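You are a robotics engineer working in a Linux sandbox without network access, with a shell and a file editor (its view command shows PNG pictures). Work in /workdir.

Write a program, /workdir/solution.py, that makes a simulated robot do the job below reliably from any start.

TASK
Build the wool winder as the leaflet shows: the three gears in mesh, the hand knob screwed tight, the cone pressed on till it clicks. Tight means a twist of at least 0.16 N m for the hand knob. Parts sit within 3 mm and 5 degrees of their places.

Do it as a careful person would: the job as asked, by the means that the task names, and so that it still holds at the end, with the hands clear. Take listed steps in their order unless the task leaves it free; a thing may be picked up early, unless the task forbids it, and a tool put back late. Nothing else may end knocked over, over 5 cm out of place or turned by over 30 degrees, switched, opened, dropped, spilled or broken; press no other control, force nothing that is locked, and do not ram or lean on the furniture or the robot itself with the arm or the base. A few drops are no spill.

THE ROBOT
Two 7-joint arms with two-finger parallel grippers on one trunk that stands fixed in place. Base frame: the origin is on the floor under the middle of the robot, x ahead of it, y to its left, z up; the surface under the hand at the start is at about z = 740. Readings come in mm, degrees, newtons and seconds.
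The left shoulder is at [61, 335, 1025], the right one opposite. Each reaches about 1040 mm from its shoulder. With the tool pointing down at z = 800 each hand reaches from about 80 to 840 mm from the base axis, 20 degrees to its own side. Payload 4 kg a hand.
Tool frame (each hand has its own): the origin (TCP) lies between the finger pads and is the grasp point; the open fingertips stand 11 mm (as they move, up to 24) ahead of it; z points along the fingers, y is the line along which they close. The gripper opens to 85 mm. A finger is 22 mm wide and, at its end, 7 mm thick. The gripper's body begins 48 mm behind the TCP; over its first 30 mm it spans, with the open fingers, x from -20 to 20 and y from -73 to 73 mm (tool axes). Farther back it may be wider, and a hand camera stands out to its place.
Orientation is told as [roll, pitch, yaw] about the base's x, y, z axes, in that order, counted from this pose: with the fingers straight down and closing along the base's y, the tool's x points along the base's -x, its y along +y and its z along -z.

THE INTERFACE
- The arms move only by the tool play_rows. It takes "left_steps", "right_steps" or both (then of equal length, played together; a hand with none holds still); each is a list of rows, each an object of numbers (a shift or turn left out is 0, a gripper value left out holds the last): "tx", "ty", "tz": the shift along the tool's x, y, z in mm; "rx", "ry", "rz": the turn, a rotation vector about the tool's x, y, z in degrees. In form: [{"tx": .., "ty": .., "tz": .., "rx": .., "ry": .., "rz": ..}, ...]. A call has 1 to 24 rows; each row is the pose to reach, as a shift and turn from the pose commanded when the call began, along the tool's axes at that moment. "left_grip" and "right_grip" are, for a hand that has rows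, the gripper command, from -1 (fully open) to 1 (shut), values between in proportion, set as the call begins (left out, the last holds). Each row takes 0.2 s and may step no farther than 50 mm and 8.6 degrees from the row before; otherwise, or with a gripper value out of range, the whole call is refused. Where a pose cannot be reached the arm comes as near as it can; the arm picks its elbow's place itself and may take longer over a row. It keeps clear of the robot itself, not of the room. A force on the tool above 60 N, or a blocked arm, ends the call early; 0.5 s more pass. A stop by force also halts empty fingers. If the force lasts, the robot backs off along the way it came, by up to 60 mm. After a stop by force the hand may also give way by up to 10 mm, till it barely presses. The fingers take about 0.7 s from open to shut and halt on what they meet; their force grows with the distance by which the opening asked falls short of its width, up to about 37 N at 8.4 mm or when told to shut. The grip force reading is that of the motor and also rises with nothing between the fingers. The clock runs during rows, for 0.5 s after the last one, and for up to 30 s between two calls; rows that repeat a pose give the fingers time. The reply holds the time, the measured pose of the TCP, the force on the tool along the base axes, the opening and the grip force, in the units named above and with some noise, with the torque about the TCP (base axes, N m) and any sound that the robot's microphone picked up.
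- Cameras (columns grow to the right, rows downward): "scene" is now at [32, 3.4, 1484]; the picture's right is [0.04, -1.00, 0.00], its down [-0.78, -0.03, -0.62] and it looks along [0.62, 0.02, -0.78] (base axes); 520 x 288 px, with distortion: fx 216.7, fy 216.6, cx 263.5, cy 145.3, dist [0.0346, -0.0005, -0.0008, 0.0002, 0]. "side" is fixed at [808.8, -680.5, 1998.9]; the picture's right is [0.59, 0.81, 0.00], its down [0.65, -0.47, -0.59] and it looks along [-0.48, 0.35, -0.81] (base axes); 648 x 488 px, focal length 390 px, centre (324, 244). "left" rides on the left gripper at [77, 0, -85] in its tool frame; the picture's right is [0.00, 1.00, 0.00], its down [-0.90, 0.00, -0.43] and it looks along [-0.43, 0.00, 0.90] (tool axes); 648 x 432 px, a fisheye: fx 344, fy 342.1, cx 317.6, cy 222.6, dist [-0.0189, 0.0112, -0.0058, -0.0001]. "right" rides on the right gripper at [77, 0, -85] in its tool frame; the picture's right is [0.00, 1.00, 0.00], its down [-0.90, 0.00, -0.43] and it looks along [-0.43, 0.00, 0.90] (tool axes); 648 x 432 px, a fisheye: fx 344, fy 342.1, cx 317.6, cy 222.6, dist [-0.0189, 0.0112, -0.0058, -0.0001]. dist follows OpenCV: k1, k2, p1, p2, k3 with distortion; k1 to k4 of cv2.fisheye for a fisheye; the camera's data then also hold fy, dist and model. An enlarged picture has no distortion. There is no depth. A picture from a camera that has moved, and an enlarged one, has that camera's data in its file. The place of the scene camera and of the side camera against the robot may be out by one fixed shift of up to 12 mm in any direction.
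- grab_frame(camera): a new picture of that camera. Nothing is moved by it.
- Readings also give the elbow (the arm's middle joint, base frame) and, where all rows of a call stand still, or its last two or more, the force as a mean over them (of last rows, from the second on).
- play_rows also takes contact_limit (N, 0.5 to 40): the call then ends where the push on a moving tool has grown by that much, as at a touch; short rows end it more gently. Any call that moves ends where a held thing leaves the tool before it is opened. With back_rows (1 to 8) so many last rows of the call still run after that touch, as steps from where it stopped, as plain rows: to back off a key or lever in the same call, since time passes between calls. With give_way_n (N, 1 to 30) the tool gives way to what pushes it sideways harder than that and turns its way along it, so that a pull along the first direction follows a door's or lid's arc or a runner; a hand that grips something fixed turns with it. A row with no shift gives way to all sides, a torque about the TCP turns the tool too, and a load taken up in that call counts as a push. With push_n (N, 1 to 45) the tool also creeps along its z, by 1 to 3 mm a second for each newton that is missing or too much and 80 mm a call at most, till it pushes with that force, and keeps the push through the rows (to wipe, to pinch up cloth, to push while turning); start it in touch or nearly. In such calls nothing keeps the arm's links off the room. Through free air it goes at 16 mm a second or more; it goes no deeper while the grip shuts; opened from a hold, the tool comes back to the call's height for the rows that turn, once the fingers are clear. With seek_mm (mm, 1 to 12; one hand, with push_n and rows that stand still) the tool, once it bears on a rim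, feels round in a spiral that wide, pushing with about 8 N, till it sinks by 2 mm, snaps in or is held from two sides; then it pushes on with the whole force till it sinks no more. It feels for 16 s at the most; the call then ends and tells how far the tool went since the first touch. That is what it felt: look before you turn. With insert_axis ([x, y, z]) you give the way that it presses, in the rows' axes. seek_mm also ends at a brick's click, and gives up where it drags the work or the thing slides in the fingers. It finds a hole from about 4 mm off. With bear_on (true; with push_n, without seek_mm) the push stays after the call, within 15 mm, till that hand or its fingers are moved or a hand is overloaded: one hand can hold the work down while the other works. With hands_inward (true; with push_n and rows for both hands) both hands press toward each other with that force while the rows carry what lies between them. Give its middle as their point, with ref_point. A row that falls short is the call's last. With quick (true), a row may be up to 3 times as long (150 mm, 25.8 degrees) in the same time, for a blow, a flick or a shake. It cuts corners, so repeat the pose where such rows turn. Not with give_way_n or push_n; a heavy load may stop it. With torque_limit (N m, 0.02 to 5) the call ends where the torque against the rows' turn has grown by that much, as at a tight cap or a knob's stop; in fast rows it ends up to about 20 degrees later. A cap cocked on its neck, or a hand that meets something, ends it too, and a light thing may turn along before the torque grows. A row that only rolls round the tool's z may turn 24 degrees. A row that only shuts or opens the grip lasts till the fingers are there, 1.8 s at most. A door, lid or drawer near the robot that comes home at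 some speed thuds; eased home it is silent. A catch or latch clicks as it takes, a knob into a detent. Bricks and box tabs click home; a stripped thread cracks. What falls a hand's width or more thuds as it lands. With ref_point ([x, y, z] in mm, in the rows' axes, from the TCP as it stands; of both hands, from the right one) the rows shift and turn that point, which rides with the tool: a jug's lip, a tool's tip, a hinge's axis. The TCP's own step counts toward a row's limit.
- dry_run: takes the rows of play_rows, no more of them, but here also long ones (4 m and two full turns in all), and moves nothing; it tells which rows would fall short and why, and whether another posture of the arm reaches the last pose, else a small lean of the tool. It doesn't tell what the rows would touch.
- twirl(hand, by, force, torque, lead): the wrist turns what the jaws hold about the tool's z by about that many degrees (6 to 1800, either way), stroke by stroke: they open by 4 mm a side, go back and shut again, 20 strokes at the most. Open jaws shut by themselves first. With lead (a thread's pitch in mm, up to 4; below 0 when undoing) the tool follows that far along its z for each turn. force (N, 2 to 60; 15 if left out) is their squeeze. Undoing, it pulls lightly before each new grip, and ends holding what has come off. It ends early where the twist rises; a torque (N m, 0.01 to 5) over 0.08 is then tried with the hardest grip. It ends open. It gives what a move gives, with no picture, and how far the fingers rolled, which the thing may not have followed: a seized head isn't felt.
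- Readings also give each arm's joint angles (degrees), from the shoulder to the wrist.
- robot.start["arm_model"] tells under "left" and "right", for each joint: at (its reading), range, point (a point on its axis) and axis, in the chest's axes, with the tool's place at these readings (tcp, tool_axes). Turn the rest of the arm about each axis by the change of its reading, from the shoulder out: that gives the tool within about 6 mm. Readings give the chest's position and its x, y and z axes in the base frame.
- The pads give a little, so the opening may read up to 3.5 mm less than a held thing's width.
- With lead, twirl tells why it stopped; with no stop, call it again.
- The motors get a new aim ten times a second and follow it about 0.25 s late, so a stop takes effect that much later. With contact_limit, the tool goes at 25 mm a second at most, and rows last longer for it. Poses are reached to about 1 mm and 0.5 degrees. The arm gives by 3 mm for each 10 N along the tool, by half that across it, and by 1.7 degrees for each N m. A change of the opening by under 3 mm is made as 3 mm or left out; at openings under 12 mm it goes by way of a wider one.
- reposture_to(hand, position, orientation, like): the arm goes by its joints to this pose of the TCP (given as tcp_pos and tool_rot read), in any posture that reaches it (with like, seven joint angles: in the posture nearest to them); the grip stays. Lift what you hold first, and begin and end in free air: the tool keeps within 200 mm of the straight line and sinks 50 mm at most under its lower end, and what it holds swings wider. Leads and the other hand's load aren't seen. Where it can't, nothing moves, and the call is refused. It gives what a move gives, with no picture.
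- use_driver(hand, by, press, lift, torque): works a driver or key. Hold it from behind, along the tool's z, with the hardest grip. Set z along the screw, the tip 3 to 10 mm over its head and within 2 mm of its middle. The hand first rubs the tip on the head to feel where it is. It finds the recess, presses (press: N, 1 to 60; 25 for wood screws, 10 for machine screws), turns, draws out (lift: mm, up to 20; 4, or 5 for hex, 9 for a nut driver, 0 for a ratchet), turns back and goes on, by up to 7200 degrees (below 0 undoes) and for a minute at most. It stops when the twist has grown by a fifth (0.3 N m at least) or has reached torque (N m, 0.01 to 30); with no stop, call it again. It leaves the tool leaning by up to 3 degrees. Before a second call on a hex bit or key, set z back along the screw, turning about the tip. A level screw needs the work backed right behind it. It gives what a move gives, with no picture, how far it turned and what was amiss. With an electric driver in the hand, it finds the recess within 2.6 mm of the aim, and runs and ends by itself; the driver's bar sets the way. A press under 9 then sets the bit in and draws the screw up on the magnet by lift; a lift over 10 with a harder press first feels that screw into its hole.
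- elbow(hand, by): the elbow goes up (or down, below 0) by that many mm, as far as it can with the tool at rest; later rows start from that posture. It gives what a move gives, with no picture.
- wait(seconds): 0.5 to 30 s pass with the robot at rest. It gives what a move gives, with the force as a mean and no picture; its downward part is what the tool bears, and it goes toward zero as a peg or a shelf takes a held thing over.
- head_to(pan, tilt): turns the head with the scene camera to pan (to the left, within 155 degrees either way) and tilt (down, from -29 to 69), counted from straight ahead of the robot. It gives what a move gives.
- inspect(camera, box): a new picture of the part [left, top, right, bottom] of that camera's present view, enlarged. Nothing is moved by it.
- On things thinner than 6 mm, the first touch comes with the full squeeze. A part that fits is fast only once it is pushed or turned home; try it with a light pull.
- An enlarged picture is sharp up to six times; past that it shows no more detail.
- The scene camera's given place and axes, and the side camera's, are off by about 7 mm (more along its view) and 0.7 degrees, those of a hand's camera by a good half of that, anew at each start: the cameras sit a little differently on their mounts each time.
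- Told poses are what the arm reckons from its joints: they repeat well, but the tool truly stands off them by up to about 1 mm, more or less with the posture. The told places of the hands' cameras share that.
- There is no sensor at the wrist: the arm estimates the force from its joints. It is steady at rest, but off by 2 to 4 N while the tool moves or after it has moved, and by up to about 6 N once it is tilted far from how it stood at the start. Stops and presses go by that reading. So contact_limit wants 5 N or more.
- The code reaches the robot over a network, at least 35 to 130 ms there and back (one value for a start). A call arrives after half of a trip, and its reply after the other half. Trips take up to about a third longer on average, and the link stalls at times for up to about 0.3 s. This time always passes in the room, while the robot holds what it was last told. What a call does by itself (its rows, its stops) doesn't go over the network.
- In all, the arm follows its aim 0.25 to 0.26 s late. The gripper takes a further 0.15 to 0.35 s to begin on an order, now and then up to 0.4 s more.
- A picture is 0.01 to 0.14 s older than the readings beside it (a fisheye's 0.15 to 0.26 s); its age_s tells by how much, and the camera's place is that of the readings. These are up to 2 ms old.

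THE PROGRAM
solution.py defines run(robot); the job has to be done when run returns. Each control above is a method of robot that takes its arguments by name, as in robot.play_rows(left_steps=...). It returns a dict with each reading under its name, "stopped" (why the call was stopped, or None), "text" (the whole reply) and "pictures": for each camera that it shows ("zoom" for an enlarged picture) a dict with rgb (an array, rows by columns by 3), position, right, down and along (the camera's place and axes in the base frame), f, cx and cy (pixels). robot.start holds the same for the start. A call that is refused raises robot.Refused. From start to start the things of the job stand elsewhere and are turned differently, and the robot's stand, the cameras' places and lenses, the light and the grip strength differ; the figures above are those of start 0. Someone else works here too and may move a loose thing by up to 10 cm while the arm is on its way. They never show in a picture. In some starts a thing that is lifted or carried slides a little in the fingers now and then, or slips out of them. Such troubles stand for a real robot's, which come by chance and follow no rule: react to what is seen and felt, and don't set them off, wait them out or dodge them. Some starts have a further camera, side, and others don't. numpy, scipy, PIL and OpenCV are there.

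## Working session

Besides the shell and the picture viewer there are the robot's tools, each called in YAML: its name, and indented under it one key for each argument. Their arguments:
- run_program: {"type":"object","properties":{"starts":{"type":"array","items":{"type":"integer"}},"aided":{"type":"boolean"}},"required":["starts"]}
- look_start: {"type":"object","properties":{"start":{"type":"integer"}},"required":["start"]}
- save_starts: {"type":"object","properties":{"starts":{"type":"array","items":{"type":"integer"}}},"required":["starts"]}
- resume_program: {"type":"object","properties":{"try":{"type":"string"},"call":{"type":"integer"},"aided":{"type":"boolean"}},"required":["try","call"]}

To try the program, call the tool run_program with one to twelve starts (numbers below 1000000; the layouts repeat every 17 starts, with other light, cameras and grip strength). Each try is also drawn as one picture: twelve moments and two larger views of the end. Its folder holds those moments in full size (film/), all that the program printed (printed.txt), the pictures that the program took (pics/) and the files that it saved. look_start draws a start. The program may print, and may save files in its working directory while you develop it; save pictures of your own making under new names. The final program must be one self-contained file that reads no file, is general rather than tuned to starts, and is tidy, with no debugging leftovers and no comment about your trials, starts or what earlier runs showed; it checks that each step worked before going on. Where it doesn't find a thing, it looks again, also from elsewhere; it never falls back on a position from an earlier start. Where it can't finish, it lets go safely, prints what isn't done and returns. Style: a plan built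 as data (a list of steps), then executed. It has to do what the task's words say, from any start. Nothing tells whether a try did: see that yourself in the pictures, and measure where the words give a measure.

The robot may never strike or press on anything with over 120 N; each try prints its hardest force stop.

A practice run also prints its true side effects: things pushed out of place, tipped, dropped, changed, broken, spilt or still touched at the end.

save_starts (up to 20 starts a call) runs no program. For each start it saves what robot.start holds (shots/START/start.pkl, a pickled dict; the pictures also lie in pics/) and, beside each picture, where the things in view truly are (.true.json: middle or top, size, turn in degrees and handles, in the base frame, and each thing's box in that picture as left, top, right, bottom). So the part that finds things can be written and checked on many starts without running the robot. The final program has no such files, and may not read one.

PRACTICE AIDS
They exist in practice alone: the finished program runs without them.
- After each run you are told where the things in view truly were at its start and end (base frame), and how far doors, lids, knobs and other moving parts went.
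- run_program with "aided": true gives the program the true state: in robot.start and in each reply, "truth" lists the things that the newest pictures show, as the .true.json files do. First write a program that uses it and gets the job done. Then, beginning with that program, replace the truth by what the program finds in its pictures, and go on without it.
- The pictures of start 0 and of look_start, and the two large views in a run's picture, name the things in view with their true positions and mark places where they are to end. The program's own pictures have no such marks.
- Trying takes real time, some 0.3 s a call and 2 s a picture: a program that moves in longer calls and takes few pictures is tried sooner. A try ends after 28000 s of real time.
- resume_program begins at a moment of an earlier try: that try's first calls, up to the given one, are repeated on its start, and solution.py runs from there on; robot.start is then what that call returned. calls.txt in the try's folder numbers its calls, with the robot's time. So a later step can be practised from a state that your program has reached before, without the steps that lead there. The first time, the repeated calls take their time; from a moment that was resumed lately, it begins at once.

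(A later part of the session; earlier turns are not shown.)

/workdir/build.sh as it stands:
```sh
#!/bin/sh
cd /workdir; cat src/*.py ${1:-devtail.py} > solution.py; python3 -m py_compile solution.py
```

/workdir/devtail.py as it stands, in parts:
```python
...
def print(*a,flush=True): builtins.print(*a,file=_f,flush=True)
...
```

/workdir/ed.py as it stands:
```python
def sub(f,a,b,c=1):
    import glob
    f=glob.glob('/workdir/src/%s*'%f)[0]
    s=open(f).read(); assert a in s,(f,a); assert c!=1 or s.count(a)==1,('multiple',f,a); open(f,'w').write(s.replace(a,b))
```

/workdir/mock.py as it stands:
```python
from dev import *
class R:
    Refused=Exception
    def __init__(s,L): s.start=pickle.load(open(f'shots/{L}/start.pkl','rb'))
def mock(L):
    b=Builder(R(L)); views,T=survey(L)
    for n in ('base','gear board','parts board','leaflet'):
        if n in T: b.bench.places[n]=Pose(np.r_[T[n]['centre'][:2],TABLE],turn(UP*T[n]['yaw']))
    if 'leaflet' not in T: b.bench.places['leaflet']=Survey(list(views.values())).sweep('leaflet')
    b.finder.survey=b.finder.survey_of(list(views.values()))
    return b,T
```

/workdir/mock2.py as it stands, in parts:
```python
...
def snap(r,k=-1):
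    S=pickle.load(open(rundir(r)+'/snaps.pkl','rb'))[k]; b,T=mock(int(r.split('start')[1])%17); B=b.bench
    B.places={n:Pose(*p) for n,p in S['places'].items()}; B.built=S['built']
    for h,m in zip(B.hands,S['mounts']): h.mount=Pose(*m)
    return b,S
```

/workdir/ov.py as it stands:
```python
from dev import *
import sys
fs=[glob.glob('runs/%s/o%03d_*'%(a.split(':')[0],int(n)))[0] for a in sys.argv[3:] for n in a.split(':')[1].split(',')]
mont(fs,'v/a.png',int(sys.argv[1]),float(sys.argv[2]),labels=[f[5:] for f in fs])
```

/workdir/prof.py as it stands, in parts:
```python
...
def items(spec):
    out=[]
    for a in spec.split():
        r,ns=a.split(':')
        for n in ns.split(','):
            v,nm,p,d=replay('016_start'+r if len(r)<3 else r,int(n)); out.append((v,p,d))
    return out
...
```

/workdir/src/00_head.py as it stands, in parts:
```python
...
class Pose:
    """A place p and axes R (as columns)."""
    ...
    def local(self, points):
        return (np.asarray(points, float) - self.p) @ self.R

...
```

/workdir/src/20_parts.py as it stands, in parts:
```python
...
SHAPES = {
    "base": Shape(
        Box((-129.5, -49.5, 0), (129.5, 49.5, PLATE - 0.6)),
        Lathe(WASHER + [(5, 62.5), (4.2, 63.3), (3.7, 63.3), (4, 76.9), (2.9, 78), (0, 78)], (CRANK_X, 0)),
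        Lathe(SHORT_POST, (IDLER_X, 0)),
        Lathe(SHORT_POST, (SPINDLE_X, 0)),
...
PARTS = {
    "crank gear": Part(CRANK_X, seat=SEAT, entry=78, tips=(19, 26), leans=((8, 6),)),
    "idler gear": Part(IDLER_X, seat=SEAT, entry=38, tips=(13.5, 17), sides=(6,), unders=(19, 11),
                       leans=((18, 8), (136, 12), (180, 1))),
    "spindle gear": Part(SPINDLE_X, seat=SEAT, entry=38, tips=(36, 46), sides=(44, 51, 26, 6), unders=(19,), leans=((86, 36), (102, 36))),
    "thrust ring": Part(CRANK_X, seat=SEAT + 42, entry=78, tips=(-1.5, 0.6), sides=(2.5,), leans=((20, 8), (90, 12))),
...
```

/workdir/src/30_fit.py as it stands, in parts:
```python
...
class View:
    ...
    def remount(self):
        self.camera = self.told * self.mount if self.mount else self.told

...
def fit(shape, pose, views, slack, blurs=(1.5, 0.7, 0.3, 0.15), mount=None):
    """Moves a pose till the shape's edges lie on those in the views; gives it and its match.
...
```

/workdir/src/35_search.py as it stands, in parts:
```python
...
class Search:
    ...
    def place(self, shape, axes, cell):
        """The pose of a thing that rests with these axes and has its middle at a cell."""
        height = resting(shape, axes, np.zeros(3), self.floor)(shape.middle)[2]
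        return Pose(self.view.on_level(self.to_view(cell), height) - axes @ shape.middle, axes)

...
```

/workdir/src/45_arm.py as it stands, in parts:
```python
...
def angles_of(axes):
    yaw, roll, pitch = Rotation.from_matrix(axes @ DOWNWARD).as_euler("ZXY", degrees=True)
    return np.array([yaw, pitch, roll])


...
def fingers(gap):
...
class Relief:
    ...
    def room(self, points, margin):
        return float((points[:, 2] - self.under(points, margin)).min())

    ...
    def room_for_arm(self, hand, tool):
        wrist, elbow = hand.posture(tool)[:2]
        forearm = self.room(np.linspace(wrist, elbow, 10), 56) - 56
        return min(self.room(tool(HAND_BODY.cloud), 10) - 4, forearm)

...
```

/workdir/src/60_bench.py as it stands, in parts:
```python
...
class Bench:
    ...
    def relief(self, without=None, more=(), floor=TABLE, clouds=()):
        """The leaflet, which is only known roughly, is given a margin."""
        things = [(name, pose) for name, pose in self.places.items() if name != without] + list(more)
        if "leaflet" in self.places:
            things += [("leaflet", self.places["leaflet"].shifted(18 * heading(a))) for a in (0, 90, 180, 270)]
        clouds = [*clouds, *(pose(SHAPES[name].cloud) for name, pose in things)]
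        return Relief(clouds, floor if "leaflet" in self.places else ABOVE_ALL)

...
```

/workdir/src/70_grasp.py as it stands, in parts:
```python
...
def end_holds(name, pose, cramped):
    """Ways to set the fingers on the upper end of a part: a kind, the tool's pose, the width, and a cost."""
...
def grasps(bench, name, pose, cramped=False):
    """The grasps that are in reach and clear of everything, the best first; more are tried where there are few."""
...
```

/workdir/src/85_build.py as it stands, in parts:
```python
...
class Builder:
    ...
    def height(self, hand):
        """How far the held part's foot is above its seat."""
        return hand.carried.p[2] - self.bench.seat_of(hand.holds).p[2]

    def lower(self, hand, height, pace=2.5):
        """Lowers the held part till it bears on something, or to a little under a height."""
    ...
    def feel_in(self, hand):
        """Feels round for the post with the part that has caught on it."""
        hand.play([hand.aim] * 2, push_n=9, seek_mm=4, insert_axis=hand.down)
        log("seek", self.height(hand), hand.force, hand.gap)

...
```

```bash
cd /workdir; python3 t.py; cat > t.py <<'E'
from ed import sub
sub('65','''class Finder:''','''def fit_mount(base, views, widest):
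    """The base's pose, its match and the camera's mount, fitted together from the camera's told place."""
    mount = Pose()
    for view in views:
        view.mount = mount
        view.remount()
    blurs = [blur for blur in (12, 8, 5, 3.5, 2.5, 1.5, 0.7, 0.3, 0.15) if blur <= widest]
    return *fit(SHAPES["base"], base, views, (10, 10, 0.01, 0.001, 0.001, 3), blurs, mount), mount


class Finder:''')
sub('65','[view.picture for view in views if view], hand, widest)','[view for view in views if view], widest)')
sub('85','''            elif searches:
                searches -= 1
                self.feel_in(hand)
            else:
''','''            elif searches:
                searches -= 1
                self.feel_in(hand)
            elif self.height(hand) < min(rest + 7, part.entry - part.seat - 3):
                return
            else:
''')
sub('85','''        rest, pitch = PARTS[step.part].rest, 360 / max(SHAPES[step.part].teeth, 1)
''','''        """Lowers a part on its post. One that stalls just short of its seat is left for the camera to judge."""
        part, pitch = PARTS[step.part], 360 / max(SHAPES[step.part].teeth, 1)
''')
sub('85','''            self.lower(hand, rest)
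            if self.height(hand) < rest + near:''','''            self.lower(hand, part.rest)
            if self.height(hand) < part.rest + near:''')
sub('85','min(rest + 7,','min(part.rest + 7,')
E
python3 t.py; cat > t.py <<'E'
from mock2 import *
b,S=snap('024_start110',1); B=b.bench
for n,p in B.places.items(): print(n,p.p,round(p.tilt),round(p.yaw))
pose=Pose((614.5,108.5,768)); B.places['hand knob']=pose
print(B.places['base'].local(pose.p), B.places['crank gear'].local(pose.p))
G=grasps(B,'hand knob',pose); print(len(G))
for g in G[:10]: print(g.hand.side,g.kind,angles_of(g.tool.R),g.opening,round(g.cost,2))
around, bare = B.relief('hand knob', [('hand knob', pose)]), B.relief('hand knob')
r=[(bare.room(tool(fingers(round(w)).cloud),2),kind,angles_of(tool.R),around.room_for_arm(B.hands[0],tool)) for kind,tool,w,c in end_holds('hand knob',pose,True)]
for x in sorted(r,key=lambda x:-x[0])[:10]: print(x)
E
python3 t.py; python3 ov.py 2 1 024_start110:180,204
```

```text
leaflet [862.11 -59.76 740.  ] 0 -93
base [529.98  71.12 740.  ] 0 -166
gear board [596.17 321.46 740.  ] 0 102
parts board [ 593.98 -236.2   740.  ] 0 -97
winding cone [ 561.62 -228.19  767.58] 93 139
yarn guide [ 657.14 -305.26  749.22] 0 0
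platter [ 654.75 -204.06  747.35] 0 0
crank gear [595.38  87.82 756.  ] 0 -165
idler gear [522.71  69.27 756.  ] 0 -25
spindle gear [487.83  60.36 756.  ] 0 -21
thrust ring [595.38  87.82 798.  ] 0 -31
[-91.14 -15.3   28.  ] [-23.71 -15.19  12.  ]
0
(-16.400096360706243, ('end', 9.5, 25, 6), array([-157.5,   25. ,   -0. ]), 20.157875354989756)
(-16.400096360706243, ('end', 9.5, -25, -6), array([ 22.5, -25. ,   0. ]), 12.527924790215025)
(-17.712115520033194, ('end', 9.5, 12, 6), array([-165.,   12.,    0.]), 22.676377275968093)
(-17.712115520033194, ('end', 9.5, -12, -6), array([ 15., -12.,  -0.]), 22.676377275968093)
(-17.949695930944472, ('end', 9.5, 25, 6), array([-150.,   25.,   -0.]), 20.15786880739654)
(-17.949695930944472, ('end', 9.5, -25, -6), array([ 30., -25.,   0.]), 12.527927594280072)
(-18.372331588208795, ('end', 9.5, 25, -6), array([90., 25.,  0.]), 60.3560740792027)
(-18.372331588208795, ('end', 9.5, -25, 6), array([-90., -25.,  -0.]), 60.3560740792027)
(-18.42428263959812, ('end', 9.5, 25, 6), array([-142.5,   25. ,   -0. ]), 20.15787094643224)
(-18.42428263959812, ('end', 9.5, -25, -6), array([ 37.5, -25. ,   0. ]), 20.15787094643224)
```

View /workdir/v/a.png

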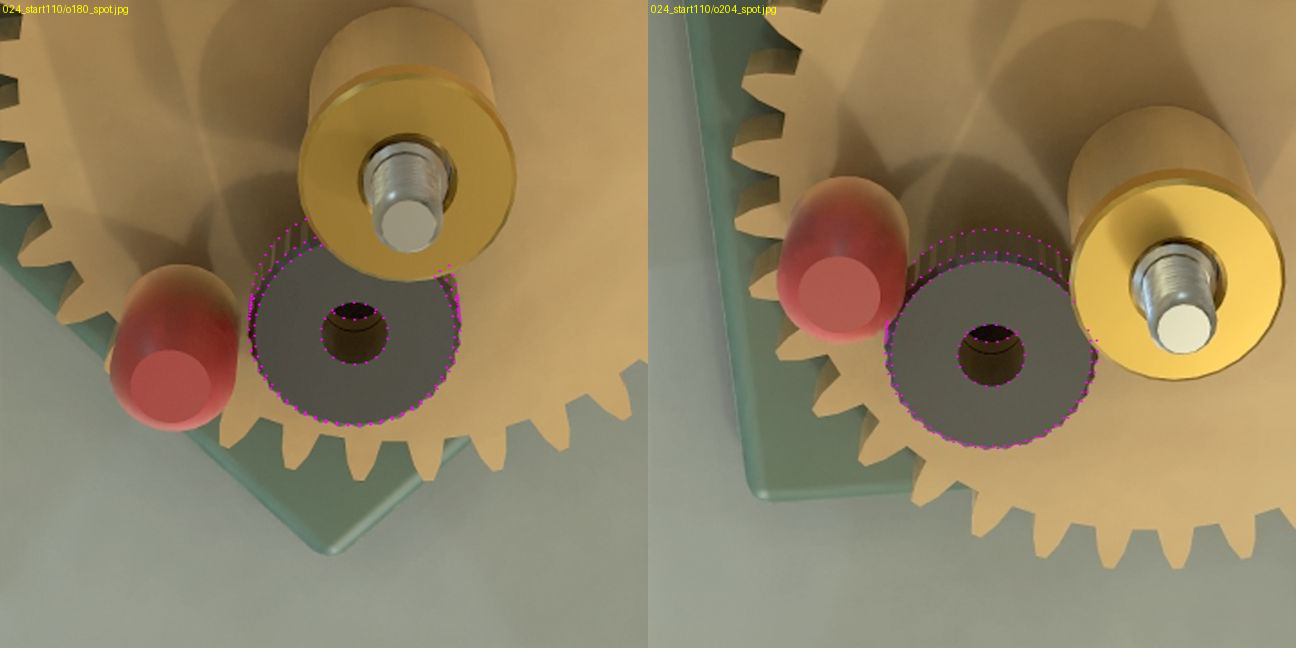

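```bash
cd /workdir; sed -i 's/^DROP=.*/DROP=0.0/; s/^JOLT=.*/JOLT=0.0/' devtail.py; ./build.sh
```

```text
(no output)
```

run_program:
  starts: [101,115,119,121,123,125,126,128,129,131,133,134]
  aided: true

```text
start 101: the program ran to its end; ended at 812 s after 312 calls; force stops 0; side effects: none; picture: runs/025_start101/film.png
truly, at the start (base frame, mm): winder base middle [734.0, 43.0, 779.0], turned -82.0 degrees; large crank gear middle [738.0, 302.0, 769.0], turned 126.0 degrees; idler gear middle [605.0, 340.0, 760.0], turned 79.0 degrees; spindle gear middle [608.0, 241.0, 778.0], turned -19.0 degrees; thrust ring middle [705.0, -290.0, 757.0], turned -86.0 degrees; platter middle [729.0, -196.0, 758.0], turned 105.0 degrees; yarn guide middle [747.0, -323.0, 789.0], turned -6.0 degrees; hand knob middle [527.0, -236.0, 748.0], turned 123.0 degrees; winding cone middle [638.0, -194.0, 793.0], turned -86.0 degrees; winder parts board middle [701.0, -235.0, 752.0], turned -86.0 degrees; gear board middle [698.0, 309.0, 744.0], turned -99.0 degrees
truly, at the end (base frame, mm): winder base middle [734.0, 43.0, 779.0], turned -82.0 degrees; large crank gear middle [725.0, 110.0, 777.0], turned -99.0 degrees; idler gear middle [735.0, 36.0, 768.0], turned -52.0 degrees; spindle gear middle [740.0, 1.0, 786.0], turned 148.0 degrees; thrust ring middle [725.0, 111.0, 800.0], turned 13.0 degrees; platter middle [739.0, 1.0, 795.0], turned 98.0 degrees; yarn guide middle [749.0, -65.0, 797.0], turned 62.0 degrees; hand knob middle [725.0, 111.0, 812.0], turned 159.0 degrees; winding cone middle [740.0, 1.0, 850.0], turned -168.0 degrees
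VERDICT ok
crank gear: the left hand was stopped on its way: stopped in row 7 (left hand): the held thing left the tool; 
spindle gear: the left hand was stopped on its way: stopped in row 7 (left hand): the held thing left the tool
platter: the right hand was stopped on its way: stopped in row 5 (right hand): the held thing left the tool; t

start 115: the program ran to its end; ended at 684 s after 246 calls; force stops 0; side effects: none; picture: runs/025_start115/film.png
truly, at the start (base frame, mm): winder base middle [569.0, -167.0, 779.0], turned -18.0 degrees; large crank gear middle [677.0, 222.0, 769.0], turned -169.0 degrees; idler gear middle [557.0, 242.0, 760.0], turned -63.0 degrees; spindle gear middle [619.0, 84.0, 778.0], turned 39.0 degrees; thrust ring middle [638.0, -435.0, 757.0], turned -95.0 degrees; platter middle [700.0, -345.0, 758.0], turned -95.0 degrees; yarn guide middle [707.0, -446.0, 790.0], turned -95.0 degrees; hand knob middle [545.0, -382.0, 756.0], turned -166.0 degrees; winding cone middle [586.0, -330.0, 793.0], turned -95.0 degrees; winder parts board middle [642.0, -380.0, 752.0], turned -95.0 degrees; gear board middle [621.0, 165.0, 744.0], turned -90.0 degrees
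truly, at the end (base frame, mm): winder base middle [569.0, -168.0, 779.0], turned -18.0 degrees; large crank gear middle [505.0, -146.0, 777.0], turned -19.0 degrees; idler gear middle [576.0, -170.0, 768.0], turned -108.0 degrees; spindle gear middle [610.0, -181.0, 786.0], turned 17.0 degrees; thrust ring middle [505.0, -146.0, 800.0], turned -52.0 degrees; platter middle [610.0, -181.0, 795.0], turned -74.0 degrees; yarn guide middle [673.0, -202.0, 797.0], turned -39.0 degrees; hand knob middle [505.0, -146.0, 812.0], turned -139.0 degrees; winding cone middle [610.0, -181.0, 850.0], turned -68.0 degrees
VERDICT ok

start 119: the program ran to its end; ended at 676 s after 249 calls; force stops 0; side effects: none; picture: runs/025_start119/film.png
truly, at the start (base frame, mm): winder base middle [567.0, -51.0, 779.0], turned 41.0 degrees; large crank gear middle [701.0, 245.0, 769.0], turned 144.0 degrees; idler gear middle [555.0, 306.0, 759.0], turned 108.0 degrees; spindle gear middle [586.0, 195.0, 778.0], turned 18.0 degrees; thrust ring middle [655.0, -406.0, 757.0], turned -84.0 degrees; platter middle [650.0, -288.0, 758.0], turned 22.0 degrees; yarn guide middle [725.0, -404.0, 790.0], turned -84.0 degrees; hand knob middle [475.0, -365.0, 748.0], turned 139.0 degrees; winding cone middle [510.0, -284.0, 760.0], turned 85.0 degrees; winder parts board middle [649.0, -351.0, 752.0], turned -84.0 degrees; gear board middle [640.0, 205.0, 744.0], turned -90.0 degrees; wool winder leaflet middle [915.0, -17.0, 873.0], turned -88.0 degrees
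truly, at the end (base frame, mm): winder base middle [567.0, -51.0, 779.0], turned 41.0 degrees; large crank gear middle [516.0, -96.0, 777.0], turned 42.0 degrees; idler gear middle [573.0, -47.0, 768.0], turned 55.0 degrees; spindle gear middle [600.0, -23.0, 786.0], turned 39.0 degrees; thrust ring middle [516.0, -96.0, 800.0], turned -45.0 degrees; platter middle [600.0, -23.0, 795.0], turned 41.0 degrees; yarn guide middle [650.0, 21.0, 797.0], turned 15.0 degrees; hand knob middle [516.0, -96.0, 812.0], turned 166.0 degrees; winding cone middle [600.0, -23.0, 850.0], turned 176.0 degrees
VERDICT ok

start 121: the program ran to its end; ended at 715 s after 259 calls; force stops 0; side effects: none; picture: runs/025_start121/film.png
truly, at the start (base frame, mm): winder base middle [580.0, 30.0, 779.0], turned 29.0 degrees; large crank gear middle [664.0, 338.0, 769.0], turned -78.0 degrees; idler gear middle [563.0, 331.0, 760.0], turned -10.0 degrees; spindle gear middle [605.0, 214.0, 778.0], turned 152.0 degrees; thrust ring middle [640.0, -280.0, 757.0], turned -90.0 degrees; platter middle [696.0, -163.0, 758.0], turned -132.0 degrees; yarn guide middle [697.0, -377.0, 750.0], turned -51.0 degrees; hand knob middle [485.0, -253.0, 748.0], turned 148.0 degrees; winding cone middle [554.0, -195.0, 764.0], turned 42.0 degrees; winder parts board middle [640.0, -225.0, 752.0], turned -90.0 degrees; gear board middle [629.0, 310.0, 744.0], turned -78.0 degrees
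truly, at the end (base frame, mm): winder base middle [580.0, 29.0, 779.0], turned 29.0 degrees; large crank gear middle [520.0, -4.0, 777.0], turned 19.0 degrees; idler gear middle [586.0, 33.0, 768.0], turned -35.0 degrees; spindle gear middle [618.0, 50.0, 786.0], turned 132.0 degrees; thrust ring middle [521.0, -4.0, 800.0], turned -52.0 degrees; platter middle [618.0, 50.0, 795.0], turned -122.0 degrees; yarn guide middle [676.0, 83.0, 797.0], turned -143.0 degrees; hand knob middle [520.0, -4.0, 812.0], turned 164.0 degrees; winding cone middle [618.0, 50.0, 850.0], turned -47.0 degrees
VERDICT ok

start 123: the program ran to its end; ended at 768 s after 294 calls; force stops 0; side effects: none; picture: runs/025_start123/film.png
truly, at the start (base frame, mm): winder base middle [580.0, -85.0, 779.0], turned 2.0 degrees; large crank gear middle [732.0, 287.0, 769.0], turned -80.0 degrees; idler gear middle [547.0, 298.0, 760.0], turned 52.0 degrees; spindle gear middle [594.0, 41.0, 753.0], turned -171.0 degrees; thrust ring middle [640.0, -380.0, 757.0], turned -90.0 degrees; platter middle [695.0, -285.0, 758.0], turned -90.0 degrees; yarn guide middle [651.0, -418.0, 789.0], turned 1.0 degrees; hand knob middle [501.0, -339.0, 748.0], turned 34.0 degrees; winding cone middle [551.0, -268.0, 764.0], turned 157.0 degrees; gear board middle [640.0, 202.0, 744.0], turned -92.0 degrees; winder parts board middle [640.0, -325.0, 752.0], turned -90.0 degrees
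truly, at the end (base frame, mm): winder base middle [579.0, -85.0, 779.0], turned 2.0 degrees; large crank gear middle [512.0, -87.0, 777.0], turned -10.0 degrees; idler gear middle [587.0, -84.0, 768.0], turned 44.0 degrees; spindle gear middle [623.0, -83.0, 786.0], turned -147.0 degrees; thrust ring middle [511.0, -87.0, 800.0], turned -102.0 degrees; platter middle [623.0, -83.0, 795.0], turned -73.0 degrees; yarn guide middle [689.0, -80.0, 797.0], turned 39.0 degrees; hand knob middle [512.0, -87.0, 812.0], turned 51.0 degrees; winding cone middle [623.0, -83.0, 850.0], turned -61.0 degrees
VERDICT ok
crank gear: the left hand was stopped on its way: stopped in row 6 (left hand): the held thing left the tool; 
idler gear: the left hand was stopped on its way: stopped in row 11 (left hand): the held thing left the tool;
yarn guide: the right hand was stopped on its way: stopped in row 7 (right hand): the held thing left the tool

start 125: the program ran to its end; ended at 724 s after 270 calls; force stops 0; side effects: none; picture: runs/025_start125/film.png
truly, at the start (base frame, mm): winder base middle [559.0, 62.0, 779.0], turned -166.0 degrees; large crank gear middle [740.0, 359.0, 769.0], turned 113.0 degrees; idler gear middle [614.0, 348.0, 760.0], turned -36.0 degrees; spindle gear middle [610.0, 277.0, 778.0], turned 101.0 degrees; thrust ring middle [640.0, -280.0, 757.0], turned -90.0 degrees; platter middle [695.0, -185.0, 758.0], turned -90.0 degrees; yarn guide middle [651.0, -329.0, 781.0], turned -141.0 degrees; hand knob middle [492.0, -260.0, 748.0], turned 3.0 degrees; winding cone middle [491.0, -150.0, 760.0], turned 102.0 degrees; winder parts board middle [640.0, -225.0, 752.0], turned -90.0 degrees; gear board middle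 [638.0, 302.0, 744.0], turned -84.0 degrees
truly, at the end (base frame, mm): winder base middle [559.0, 62.0, 779.0], turned -166.0 degrees; large crank gear middle [625.0, 79.0, 777.0], turned -165.0 degrees; idler gear middle [552.0, 61.0, 768.0], turned -78.0 degrees; spindle gear middle [518.0, 52.0, 786.0], turned -165.0 degrees; thrust ring middle [625.0, 79.0, 800.0], turned -63.0 degrees; platter middle [517.0, 52.0, 795.0], turned -57.0 degrees; yarn guide middle [453.0, 35.0, 797.0], turned 128.0 degrees; hand knob middle [625.0, 79.0, 812.0], turned 2.0 degrees; winding cone middle [518.0, 52.0, 850.0], turned -34.0 degrees
VERDICT ok
spindle gear: it has slipped out of the fingers
platter: it is no longer where it was

start 126: the program ran to its end; ended at 747 s after 280 calls; force stops 0; side effects: none; picture: runs/025_start126/film.png
truly, at the start (base frame, mm): winder base middle [536.0, -8.0, 779.0], turned 177.0 degrees; large crank gear middle [666.0, 360.0, 769.0], turned 18.0 degrees; idler gear middle [515.0, 407.0, 759.0], turned 56.0 degrees; spindle gear middle [538.0, 235.0, 778.0], turned 3.0 degrees; thrust ring middle [590.0, -280.0, 757.0], turned -90.0 degrees; platter middle [607.0, -157.0, 758.0], turned -19.0 degrees; yarn guide middle [705.0, -314.0, 755.0], turned 23.0 degrees; hand knob middle [426.0, -259.0, 748.0], turned -124.0 degrees; winding cone middle [425.0, -148.0, 756.0], turned -67.0 degrees; gear board middle [603.0, 320.0, 744.0], turned -80.0 degrees; winder parts board middle [590.0, -225.0, 752.0], turned -90.0 degrees; wool winder leaflet middle [869.0, 125.0, 873.0], turned -90.0 degrees
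truly, at the end (base frame, mm): winder base middle [536.0, -8.0, 779.0], turned 177.0 degrees; large crank gear middle [603.0, -12.0, 777.0], turned 177.0 degrees; idler gear middle [529.0, -7.0, 768.0], turned -17.0 degrees; spindle gear middle [493.0, -5.0, 786.0], turned -2.0 degrees; thrust ring middle [604.0, -12.0, 800.0], turned -62.0 degrees; platter middle [493.0, -5.0, 795.0], turned 2.0 degrees; yarn guide middle [426.0, -1.0, 797.0], turned -18.0 degrees; hand knob middle [604.0, -12.0, 812.0], turned -143.0 degrees; winding cone middle [493.0, -5.0, 850.0], turned -49.0 degrees
VERDICT ok
crank gear: the left hand was stopped on its way: stopped in row 6 (left hand): the held thing left the tool; 
yarn guide: it has slipped out of the fingers

start 128: the program ran to its end; ended at 655 s after 245 calls; force stops 0; side effects: none; picture: runs/025_start128/film.png
truly, at the start (base frame, mm): winder base middle [580.0, 9.0, 779.0], turned -1.0 degrees; large crank gear middle [640.0, 421.0, 769.0], turned -85.0 degrees; idler gear middle [495.0, 453.0, 760.0], turned -20.0 degrees; spindle gear middle [526.0, 273.0, 778.0], turned -13.0 degrees; thrust ring middle [600.0, -234.0, 757.0], turned -96.0 degrees; platter middle [621.0, -142.0, 758.0], turned 106.0 degrees; yarn guide middle [538.0, -262.0, 789.0], turned -69.0 degrees; hand knob middle [434.0, -226.0, 748.0], turned 8.0 degrees; winding cone middle [420.0, -122.0, 756.0], turned 114.0 degrees; winder parts board middle [606.0, -179.0, 752.0], turned -96.0 degrees; gear board middle [590.0, 354.0, 744.0], turned -94.0 degrees
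truly, at the end (base frame, mm): winder base middle [580.0, 9.0, 779.0], turned -1.0 degrees; large crank gear middle [512.0, 10.0, 777.0], turned 0.0 degrees; idler gear middle [587.0, 9.0, 768.0], turned -66.0 degrees; spindle gear middle [623.0, 8.0, 786.0], turned -36.0 degrees; thrust ring middle [512.0, 10.0, 800.0], turned -81.0 degrees; platter middle [623.0, 8.0, 795.0], turned 127.0 degrees; yarn guide middle [689.0, 7.0, 797.0], turned -162.0 degrees; hand knob middle [512.0, 10.0, 812.0], turned 8.0 degrees; winding cone middle [623.0, 8.0, 850.0], turned -75.0 degrees; gear board middle [590.0, 354.0, 744.0], turned -94.0 degrees
VERDICT ok

start 129: the program ran to its end; ended at 758 s after 278 calls; force stops 0; side effects: none; picture: runs/025_start129/film.png
truly, at the start (base frame, mm): winder base middle [672.0, -59.0, 779.0], turned 107.0 degrees; large crank gear middle [588.0, -273.0, 769.0], turned 92.0 degrees; idler gear middle [730.0, -350.0, 760.0], turned 90.0 degrees; spindle gear middle [730.0, -260.0, 778.0], turned 90.0 degrees; thrust ring middle [666.0, 291.0, 757.0], turned 87.0 degrees; platter middle [594.0, 168.0, 758.0], turned 131.0 degrees; yarn guide middle [758.0, 323.0, 789.0], turned -84.0 degrees; hand knob middle [814.0, 270.0, 748.0], turned 76.0 degrees; winding cone middle [738.0, 211.0, 764.0], turned -62.0 degrees; wool winder leaflet middle [396.0, -88.0, 873.0], turned 93.0 degrees; winder parts board middle [663.0, 236.0, 752.0], turned 87.0 degrees; gear board middle [660.0, -305.0, 744.0], turned 90.0 degrees
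truly, at the end (base frame, mm): winder base middle [672.0, -59.0, 779.0], turned 107.0 degrees; large crank gear middle [693.0, -124.0, 777.0], turned 98.0 degrees; idler gear middle [670.0, -53.0, 768.0], turned 118.0 degrees; spindle gear middle [659.0, -18.0, 786.0], turned 111.0 degrees; thrust ring middle [692.0, -124.0, 800.0], turned -13.0 degrees; platter middle [660.0, -18.0, 795.0], turned 128.0 degrees; yarn guide middle [639.0, 46.0, 797.0], turned -111.0 degrees; hand knob middle [692.0, -124.0, 812.0], turned -56.0 degrees; winding cone middle [659.0, -18.0, 850.0], turned 106.0 degrees
VERDICT ok

start 131: the program ran to its end; ended at 700 s after 255 calls; force stops 0; side effects: none; picture: runs/025_start131/film.png
truly, at the start (base frame, mm): winder base middle [542.0, -18.0, 779.0], turned 59.0 degrees; large crank gear middle [608.0, 324.0, 769.0], turned -32.0 degrees; idler gear middle [488.0, 308.0, 760.0], turned -96.0 degrees; spindle gear middle [613.0, 111.0, 759.0], turned -168.0 degrees; thrust ring middle [593.0, -332.0, 757.0], turned -94.0 degrees; platter middle [655.0, -241.0, 758.0], turned -94.0 degrees; yarn guide middle [637.0, -349.0, 789.0], turned -130.0 degrees; hand knob middle [461.0, -350.0, 748.0], turned -41.0 degrees; winding cone middle [433.0, -295.0, 756.0], turned 45.0 degrees; gear board middle [582.0, 250.0, 744.0], turned -86.0 degrees; winder parts board middle [597.0, -277.0, 752.0], turned -94.0 degrees; wool winder leaflet middle [825.0, 81.0, 873.0], turned -90.0 degrees
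truly, at the end (base frame, mm): winder base middle [542.0, -18.0, 779.0], turned 59.0 degrees; large crank gear middle [506.0, -75.0, 777.0], turned 58.0 degrees; idler gear middle [546.0, -11.0, 768.0], turned -108.0 degrees; spindle gear middle [564.0, 19.0, 786.0], turned 165.0 degrees; platter middle [564.0, 19.0, 795.0], turned -62.0 degrees; yarn guide middle [599.0, 76.0, 797.0], turned -176.0 degrees; hand knob middle [507.0, -76.0, 812.0], turned -27.0 degrees; winding cone middle [564.0, 19.0, 850.0], turned -133.0 degrees
VERDICT ok

start 133: the program ran to its end; ended at 744 s after 282 calls; force stops 0; side effects: none; picture: runs/025_start133/film.png
truly, at the start (base frame, mm): winder base middle [535.0, -63.0, 779.0], turned -162.0 degrees; large crank gear middle [654.0, 305.0, 769.0], turned 13.0 degrees; idler gear middle [480.0, 270.0, 760.0], turned -110.0 degrees; spindle gear middle [511.0, 180.0, 778.0], turned -89.0 degrees; thrust ring middle [590.0, -380.0, 757.0], turned -90.0 degrees; platter middle [659.0, -225.0, 757.0], turned 47.0 degrees; yarn guide middle [486.0, -462.0, 750.0], turned -15.0 degrees; hand knob middle [418.0, -338.0, 748.0], turned 4.0 degrees; winding cone middle [507.0, -254.0, 764.0], turned 89.0 degrees; winder parts board middle [590.0, -325.0, 752.0], turned -90.0 degrees; gear board middle [580.0, 226.0, 744.0], turned -89.0 degrees; wool winder leaflet middle [852.0, -129.0, 873.0], turned -95.0 degrees
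truly, at the end (base frame, mm): winder base middle [535.0, -63.0, 779.0], turned -162.0 degrees; large crank gear middle [600.0, -42.0, 777.0], turned -163.0 degrees; idler gear middle [528.0, -66.0, 768.0], turned -119.0 degrees; spindle gear middle [494.0, -77.0, 786.0], turned -131.0 degrees; platter middle [494.0, -77.0, 795.0], turned 72.0 degrees; yarn guide middle [431.0, -98.0, 797.0], turned 175.0 degrees; hand knob middle [600.0, -42.0, 812.0], turned 9.0 degrees; winding cone middle [494.0, -77.0, 850.0], turned -53.0 degrees; winder parts board middle [590.0, -325.0, 752.0], turned -90.0 degrees
VERDICT ok
crank gear: the left hand was stopped on its way: stopped in row 6 (left hand): the held thing left the tool; 
crank gear: the left hand was stopped on its way: stopped in row 6 (left hand): the held thing left the tool;

start 134: the program ran to its end; ended at 750 s after 267 calls; force stops 0; side effects: none; picture: runs/025_start134/film.png
truly, at the start (base frame, mm): winder base middle [523.0, 97.0, 779.0], turned 80.0 degrees; large crank gear middle [652.0, 445.0, 769.0], turned -40.0 degrees; idler gear middle [485.0, 451.0, 760.0], turned 107.0 degrees; spindle gear middle [513.0, 284.0, 778.0], turned -164.0 degrees; thrust ring middle [565.0, -242.0, 757.0], turned -83.0 degrees; platter middle [608.0, -141.0, 758.0], turned -83.0 degrees; yarn guide middle [614.0, -244.0, 789.0], turned 148.0 degrees; hand knob middle [514.0, -273.0, 756.0], turned -40.0 degrees; winding cone middle [498.0, -157.0, 764.0], turned -40.0 degrees; winder parts board middle [558.0, -187.0, 752.0], turned -83.0 degrees; gear board middle [584.0, 359.0, 744.0], turned -90.0 degrees
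truly, at the end (base frame, mm): winder base middle [523.0, 97.0, 779.0], turned 80.0 degrees; large crank gear middle [510.0, 30.0, 777.0], turned 66.0 degrees; idler gear middle [524.0, 103.0, 768.0], turned 75.0 degrees; spindle gear middle [530.0, 139.0, 786.0], turned 177.0 degrees; thrust ring middle [510.0, 29.0, 800.0], turned -81.0 degrees; platter middle [531.0, 139.0, 795.0], turned -61.0 degrees; yarn guide middle [542.0, 205.0, 797.0], turned 124.0 degrees; hand knob middle [510.0, 30.0, 812.0], turned -34.0 degrees; winding cone middle [530.0, 139.0, 850.0], turned 144.0 degrees; gear board middle [584.0, 359.0, 744.0], turned -90.0 degrees
VERDICT ok
```

```bash
cd /workdir; for s in 101 123 126 133 125; do echo == $s; grep -v "cand\|posture\|level" runs/025_start$s/log.txt | grep -B4 -A3 "^[a-z ]*: \(the \|it \)" | cut -c1-260; done | head -150
```

```text
== 101
#81 c66 t172 confirm crank gear [737.16 301.26 748.52] 0.08 [ 0.01 -0.09  0.17] 0.75  |err [-1. -1.  1.] tilt 0
#82 c67 t175 gap 23.5 24.0 [ 0.21 -0.   -0.44] 
#83 c69 t177 held [-0.02  0.38 42.33] [-0.37  0.12 -0.52] [-0.16 -0.59 -0.02] 0.7 23.5 23.13 
   ! play_rows ['stopped in row 7 (left hand): the held thing left the tool; the commanded pose is now the measured one']
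crank gear: the left hand was stopped on its way: stopped in row 7 (left hand): the held thing left the tool; the commanded pose is now the measured one
#88 c74 t185 spot crank gear 0.41 [704. 288. 760.] [715.08 271.68 770.36] 0.24 0.74  |err [-1. -0.  1.] tilt 0
#90 c74 t185 grasp crank gear left ('end', 19, 0, 0) [105.    -0.12   0.  ] 48.0 0.88 None 
#92 c76 t191 confirm crank gear [714.92 271.5  748.68] 0.13 [-0.2  -0.45  0.07] 0.78  |err [-1. -1.  1.] tilt 0
--
#134 c121 t278 confirm spindle gear [607.56 241.45 748.17] 0.04 [ 0.04 -0.04  0.04] 0.71  |err [-0.  0.  1.] tilt 0
#135 c122 t280 gap 14.1 14.0 [ 0.22 -0.09  0.35] 
#136 c124 t282 held [-7.43  0.72 59.29] [ 0.    0.38 -0.22] [ 0.12 -0.02  0.06] 0.67 14.1 25.06 
   ! play_rows ['stopped in row 7 (left hand): the held thing left the tool; the commanded pose is now the measured one']
spindle gear: the left hand was stopped on its way: stopped in row 7 (left hand): the held thing left the tool; the commanded pose is now the measured one
#144 c129 t290 spot spindle gear 0.46 [600. 128. 760.] [584.6  126.51 752.78] 102.2 0.72  |err [-0.  2. -0.] tilt 102
#145 c129 t290 grasp spindle gear left ('side', 44, 75, -1, 5) [ 27.57 -27.2    0.  ] 37.92 1.85 None 
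#148 c131 t296 confirm spindle gear [610.92 139.95 759.62] 102.71 [-0.11 -0.36  0.39] 0.73  |err [-0.  1. -0.] tilt 102
--
#221 c232 t675 confirm platter [ 729.27 -195.27  747.97] 0.16 [-0.39  0.48  0.2 ] 0.68  |err [ 0.  1. -0.] tilt 0
#222 c233 t678 gap 31.9 32.0 [ 0.64 -0.21  0.74] 
#223 c235 t679 held [-1.58 -1.1  31.91] [ 0.03 -0.13 -0.07] [-0.26 -0.38 -0.06] 0.7 31.9 12.23 
   ! play_rows ['stopped in row 5 (right hand): the held thing left the tool; the commanded pose is now the measured one']
platter: the right hand was stopped on its way: stopped in row 5 (right hand): the held thing left the tool; the commanded pose is now the measured one
#231 c241 t690 spot platter 0.43 [ 712. -172.  755.] [ 719.7  -170.29  757.1 ] 0.61 0.58  |err [ 2. -0. -1.] tilt 0
#233 c241 t690 grasp platter right ('end', 8, -12, 0) [-15.   -12.1    0.06] 56.0 1.84 None 
#237 c243 t695 confirm platter [ 718.03 -169.79  747.6 ] 0.21 [-1.59  0.41  0.04] 0.69  |err [-0.  0. -0.] tilt 0
== 123
#108 c67 t177 confirm crank gear [732.33 285.67 747.98] 0.03 [-0.06 -0.04  0.5 ] 0.8  |err [ 0. -1. -0.] tilt 0
#109 c68 t180 gap 22.0 24.0 [ 0.07  0.55 -0.9 ] 
#110 c70 t182 held [ 0.8  -0.37 42.28] [ 0.03 -0.02  0.05] [-0.06 -0.03  2.52] 0.78 22.0 23.86 
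   ! play_rows ['stopped in row 6 (left hand): the held thing left the tool; the commanded pose is now the measured one']
crank gear: the left hand was stopped on its way: stopped in row 6 (left hand): the held thing left the tool; the commanded pose is now the measured one
#115 c75 t188 spot crank gear 0.36 [716. 236. 760.] [696.75 229.67 769.52] 0.14 0.72  |err [-0. -0.  1.] tilt 0
#117 c75 t188 grasp crank gear left ('end', 19, 0, 0) [75.   -0.04  0.  ] 48.0 0.87 None 
#119 c77 t194 confirm crank gear [697.52 229.19 748.12] 0.04 [ 0.7  -0.61 -0.09] 0.76  |err [ 1. -1.  0.] tilt 0
--
#138 c101 t236 confirm idler gear [547.24 298.05 748.13] 0.04 [0.44 0.22 0.04] 0.74  |err [0. 0. 1.] tilt 0
#139 c102 t239 gap 19.6 20.0 [-0.25 -0.27  0.33] 
#140 c104 t241 held [ 0.43  0.83 37.91] [-0.06  0.65  0.01] [-0.03 -0.1  -0.28] 0.69 19.6 11.29 
   ! play_rows ['stopped in row 11 (left hand): the held thing left the tool; the commanded pose is now the measured one']
idler gear: the left hand was stopped on its way: stopped in row 11 (left hand): the held thing left the tool; the commanded pose is now the measured one
#149 c109 t249 spot idler gear 0.46 [560. 120. 762.] [555.93 123.92 760.98] 0.3 0.73  |err [-0. -1.  1.] tilt 0
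#151 c109 t249 grasp idler gear left ('end', 13.5, 0, 0) [150.    -0.02   0.02] 44.0 0.94 None 
#155 c111 t254 confirm idler gear [556.7  124.55 748.01] 0.02 [0.93 0.53 0.01] 0.77  |err [ 1. -0.  1.] tilt 0
--
#277 c259 t706 confirm yarn guide [ 650.76 -417.89  748.25] 0.1 [0.02 0.29 0.02] 0.66  |err [-0.  0.  1.] tilt 0
#278 c260 t708 gap 22.0 22.0 [ 0.73 -0.31  0.81] 
#279 c262 t710 held [ 0.15 -1.03 84.07] [-0.41 -0.1  -0.07] [ 0.9 -0.4 -0. ] 0.66 22.0 22.9 
   ! play_rows ['stopped in row 7 (right hand): the held thing left the tool; the commanded pose is now the measured one']
yarn guide: the right hand was stopped on its way: stopped in row 7 (right hand): the held thing left the tool; the commanded pose is now the measured one
#287 c266 t716 spot yarn guide 0.42 [ 692. -316.  754.] [ 676.03 -326.42  758.93] 86.29 0.65  |err [ 0. -0.  1.] tilt 86
#288 c266 t716 grasp yarn guide right ('side', 70.5, 75, -1, 10) [-132.88  -11.29    0.  ] 45.95 1.35 None 
#291 c268 t721 confirm yarn guide [ 648.27 -356.48  755.7 ] 86.42 [ 0.42  0.29 -0.55] 0.74  |err [ 0. -0.  0.] tilt 86
== 126
#105 c67 t176 confirm crank gear [665.74 359.8  748.75] 0.14 [-0.1  -0.27  0.29] 0.77  |err [-0. -0.  1.] tilt 0
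#106 c68 t178 gap 24.1 24.0 [ 0.54  0.38 -0.07] 
#107 c70 t180 held [ 0.49  0.46 43.01] [-0.15  0.29 -0.03] [-0.09 -0.3   0.02] 0.78 24.1 22.87 
   ! play_rows ['stopped in row 6 (left hand): the held thing left the tool; the commanded pose is now the measured one']
crank gear: the left hand was stopped on its way: stopped in row 6 (left hand): the held thing left the tool; the commanded pose is now the measured one
#112 c76 t190 spot crank gear 0.42 [676. 320. 760.] [660.01 312.93 770.04] 0.34 0.8  |err [0. 1. 1.] tilt 0
#114 c76 t190 grasp crank gear left ('end', 19, 0, 0) [75.   -0.1   0.06] 48.0 0.88 None 
#116 c78 t194 confirm crank gear [659.7  312.5  748.53] 0.21 [-0.27 -0.57 -0.1 ] 0.78  |err [-0.  0.  1.] tilt 0
--
#244 c236 t646 confirm yarn guide [ 681.08 -281.44  759.26] 95.64 [-0.52  0.18  1.45] 0.66  |err [ 1. -0.  0.] tilt 96
#247 c239 t651 confirm yarn guide [ 680.73 -281.66  759.23] 95.67 [-0.35 -0.22 -0.03] 0.71  |err [ 1. -0.  0.] tilt 96
#248 c240 t654 gap 21.4 21.95 [0.33 0.06 0.09] 
   ! play_rows ['stopped in row 5 (right hand): the held thing left the tool; the commanded pose is now the measured one']
yarn guide: it has slipped out of the fingers
#263 c246 t665 spot yarn guide 0.49 [ 888. -148.  822.] [947.25 -96.93 767.01] 68.39 0.19  |err [181. 141.  17.] tilt 86
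#271 c248 t670 spot yarn guide 0.3 [ 792. -244.  754.] [ 766.28 -235.98  750.24] 86.16 0.62  |err [0. 2. 0.] tilt 86
#272 c248 t670 grasp yarn guide right ('side', 44, 90, -1, 7) [160.07   3.84   0.  ] 39.93 2.47 None 
== 133
#97 c66 t177 confirm crank gear [654.72 304.28 748.48] 0.15 [-0.19 -0.31  0.17] 0.78  |err [ 1. -1.  0.] tilt 0
#98 c67 t180 gap 23.9 24.0 [0.85 0.11 0.3 ] 
#99 c69 t182 held [ 0.4  -0.86 43.03] [-0.01 -1.18 -0.08] [-0.1  -0.12  0.25] 0.76 23.9 22.86 
   ! play_rows ['stopped in row 6 (left hand): the held thing left the tool; the commanded pose is now the measured one']
crank gear: the left hand was stopped on its way: stopped in row 6 (left hand): the held thing left the tool; the commanded pose is now the measured one
#105 c74 t188 spot crank gear 0.42 [660. 288. 760.] [643.55 280.04 770.23] 0.27 0.77  |err [2. 0. 1.] tilt 0
#107 c74 t188 grasp crank gear left ('end', 19, 0, 0) [60.   -0.09  0.08] 48.0 1.0 None 
#109 c76 t194 confirm crank gear [643.14 279.51 748.36] 0.19 [-0.39 -0.83 -0.13] 0.8  |err [ 1. -1.  0.] tilt 0
#111 c79 t199 confirm crank gear [642.97 279.47 748.53] 0.15 [-0.18 -0.04  0.16] 0.78  |err [ 1. -1.  1.] tilt 0
#112 c80 t202 gap 23.7 24.0 [ 0.19  0.03 -0.15] 
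#113 c82 t204 held [ 0.25 -0.75 42.87] [-0.13 -0.59 -0.  ] [-0.1  -0.16 -0.07] 0.74 23.7 23.11 
   ! play_rows ['stopped in row 6 (left hand): the held thing left the tool; the commanded pose is now the measured one']
crank gear: the left hand was stopped on its way: stopped in row 6 (left hand): the held thing left the tool; the commanded pose is now the measured one
#119 c87 t211 spot crank gear 0.4 [640. 272. 760.] [633.68 252.9  770.37] 0.28 0.76  |err [ 2. -0.  1.] tilt 0
#121 c87 t211 grasp crank gear left ('end', 26, 0, 0) [60.   -0.1  -0.01] 48.0 1.04 None 
#123 c89 t216 confirm crank gear [633.17 252.27 748.57] 0.19 [-0.65 -0.89 -0.09] 0.8  |err [ 1. -1.  1.] tilt 0
== 125
#131 c102 t237 confirm spindle gear [608.77 276.64 748.1 ] 0.08 [ 0.2  -0.58  0.02] 0.79  |err [-1. -0.  1.] tilt 0
#135 c105 t242 confirm spindle gear [608.79 276.57 748.25] 0.01 [ 0.02 -0.07  0.14] 0.76  |err [-1. -0.  1.] tilt 0
#136 c106 t245 gap 14.0 14.0 [ 0.39 -0.47  0.44] 
   ! play_rows ['stopped in row 5 (left hand): the held thing left the tool; the commanded pose is now the measured one']
spindle gear: it has slipped out of the fingers
#146 c112 t254 spot spindle gear 0.44 [532. 260. 760.] [521.64 277.33 756.82] 111.26 0.64  |err [-1.  0. -0.] tilt 111
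#147 c112 t254 grasp spindle gear left ('side', 26, 60, -1, 2) [-56.42 -51.26  -0.  ] 44.79 4.97 None 
#151 c115 t263 confirm spindle gear [537.58 253.89 768.27] 111.54 [0.21 0.25 0.39] 0.75  |err [-1.  0.  0.] tilt 111
--
#199 c183 t555 POST hand knob [-0.02 -0.31 -0.55] 0.32 44.29 0.66 1  |err [-1.  0. -1.] tilt 0
hand knob: in place
#200 c183 t555 grasp platter right ('end', 8, 0, 0) [-180.     -0.01    0.03] 56.0 0.44 None 
#201 c185 t560 gone platter 0.03  |err [55. 36. -1.] tilt 0
platter: it is no longer where it was
#216 c189 t567 spot platter 0.4 [ 640. -224.  755.] [ 632.01 -217.31  756.66] 0.58 0.53  |err [-1.  3. -1.] tilt 0
#218 c189 t567 grasp platter right ('end', 8, 0, 0) [105.    -0.05  -0.02] 56.0 0.95 None 
#222 c191 t574 confirm platter [ 631.72 -218.21  747.73] 0.1 [-0.4  -0.72  0.17] 0.67  |err [-1.  2. -0.] tilt 0
```

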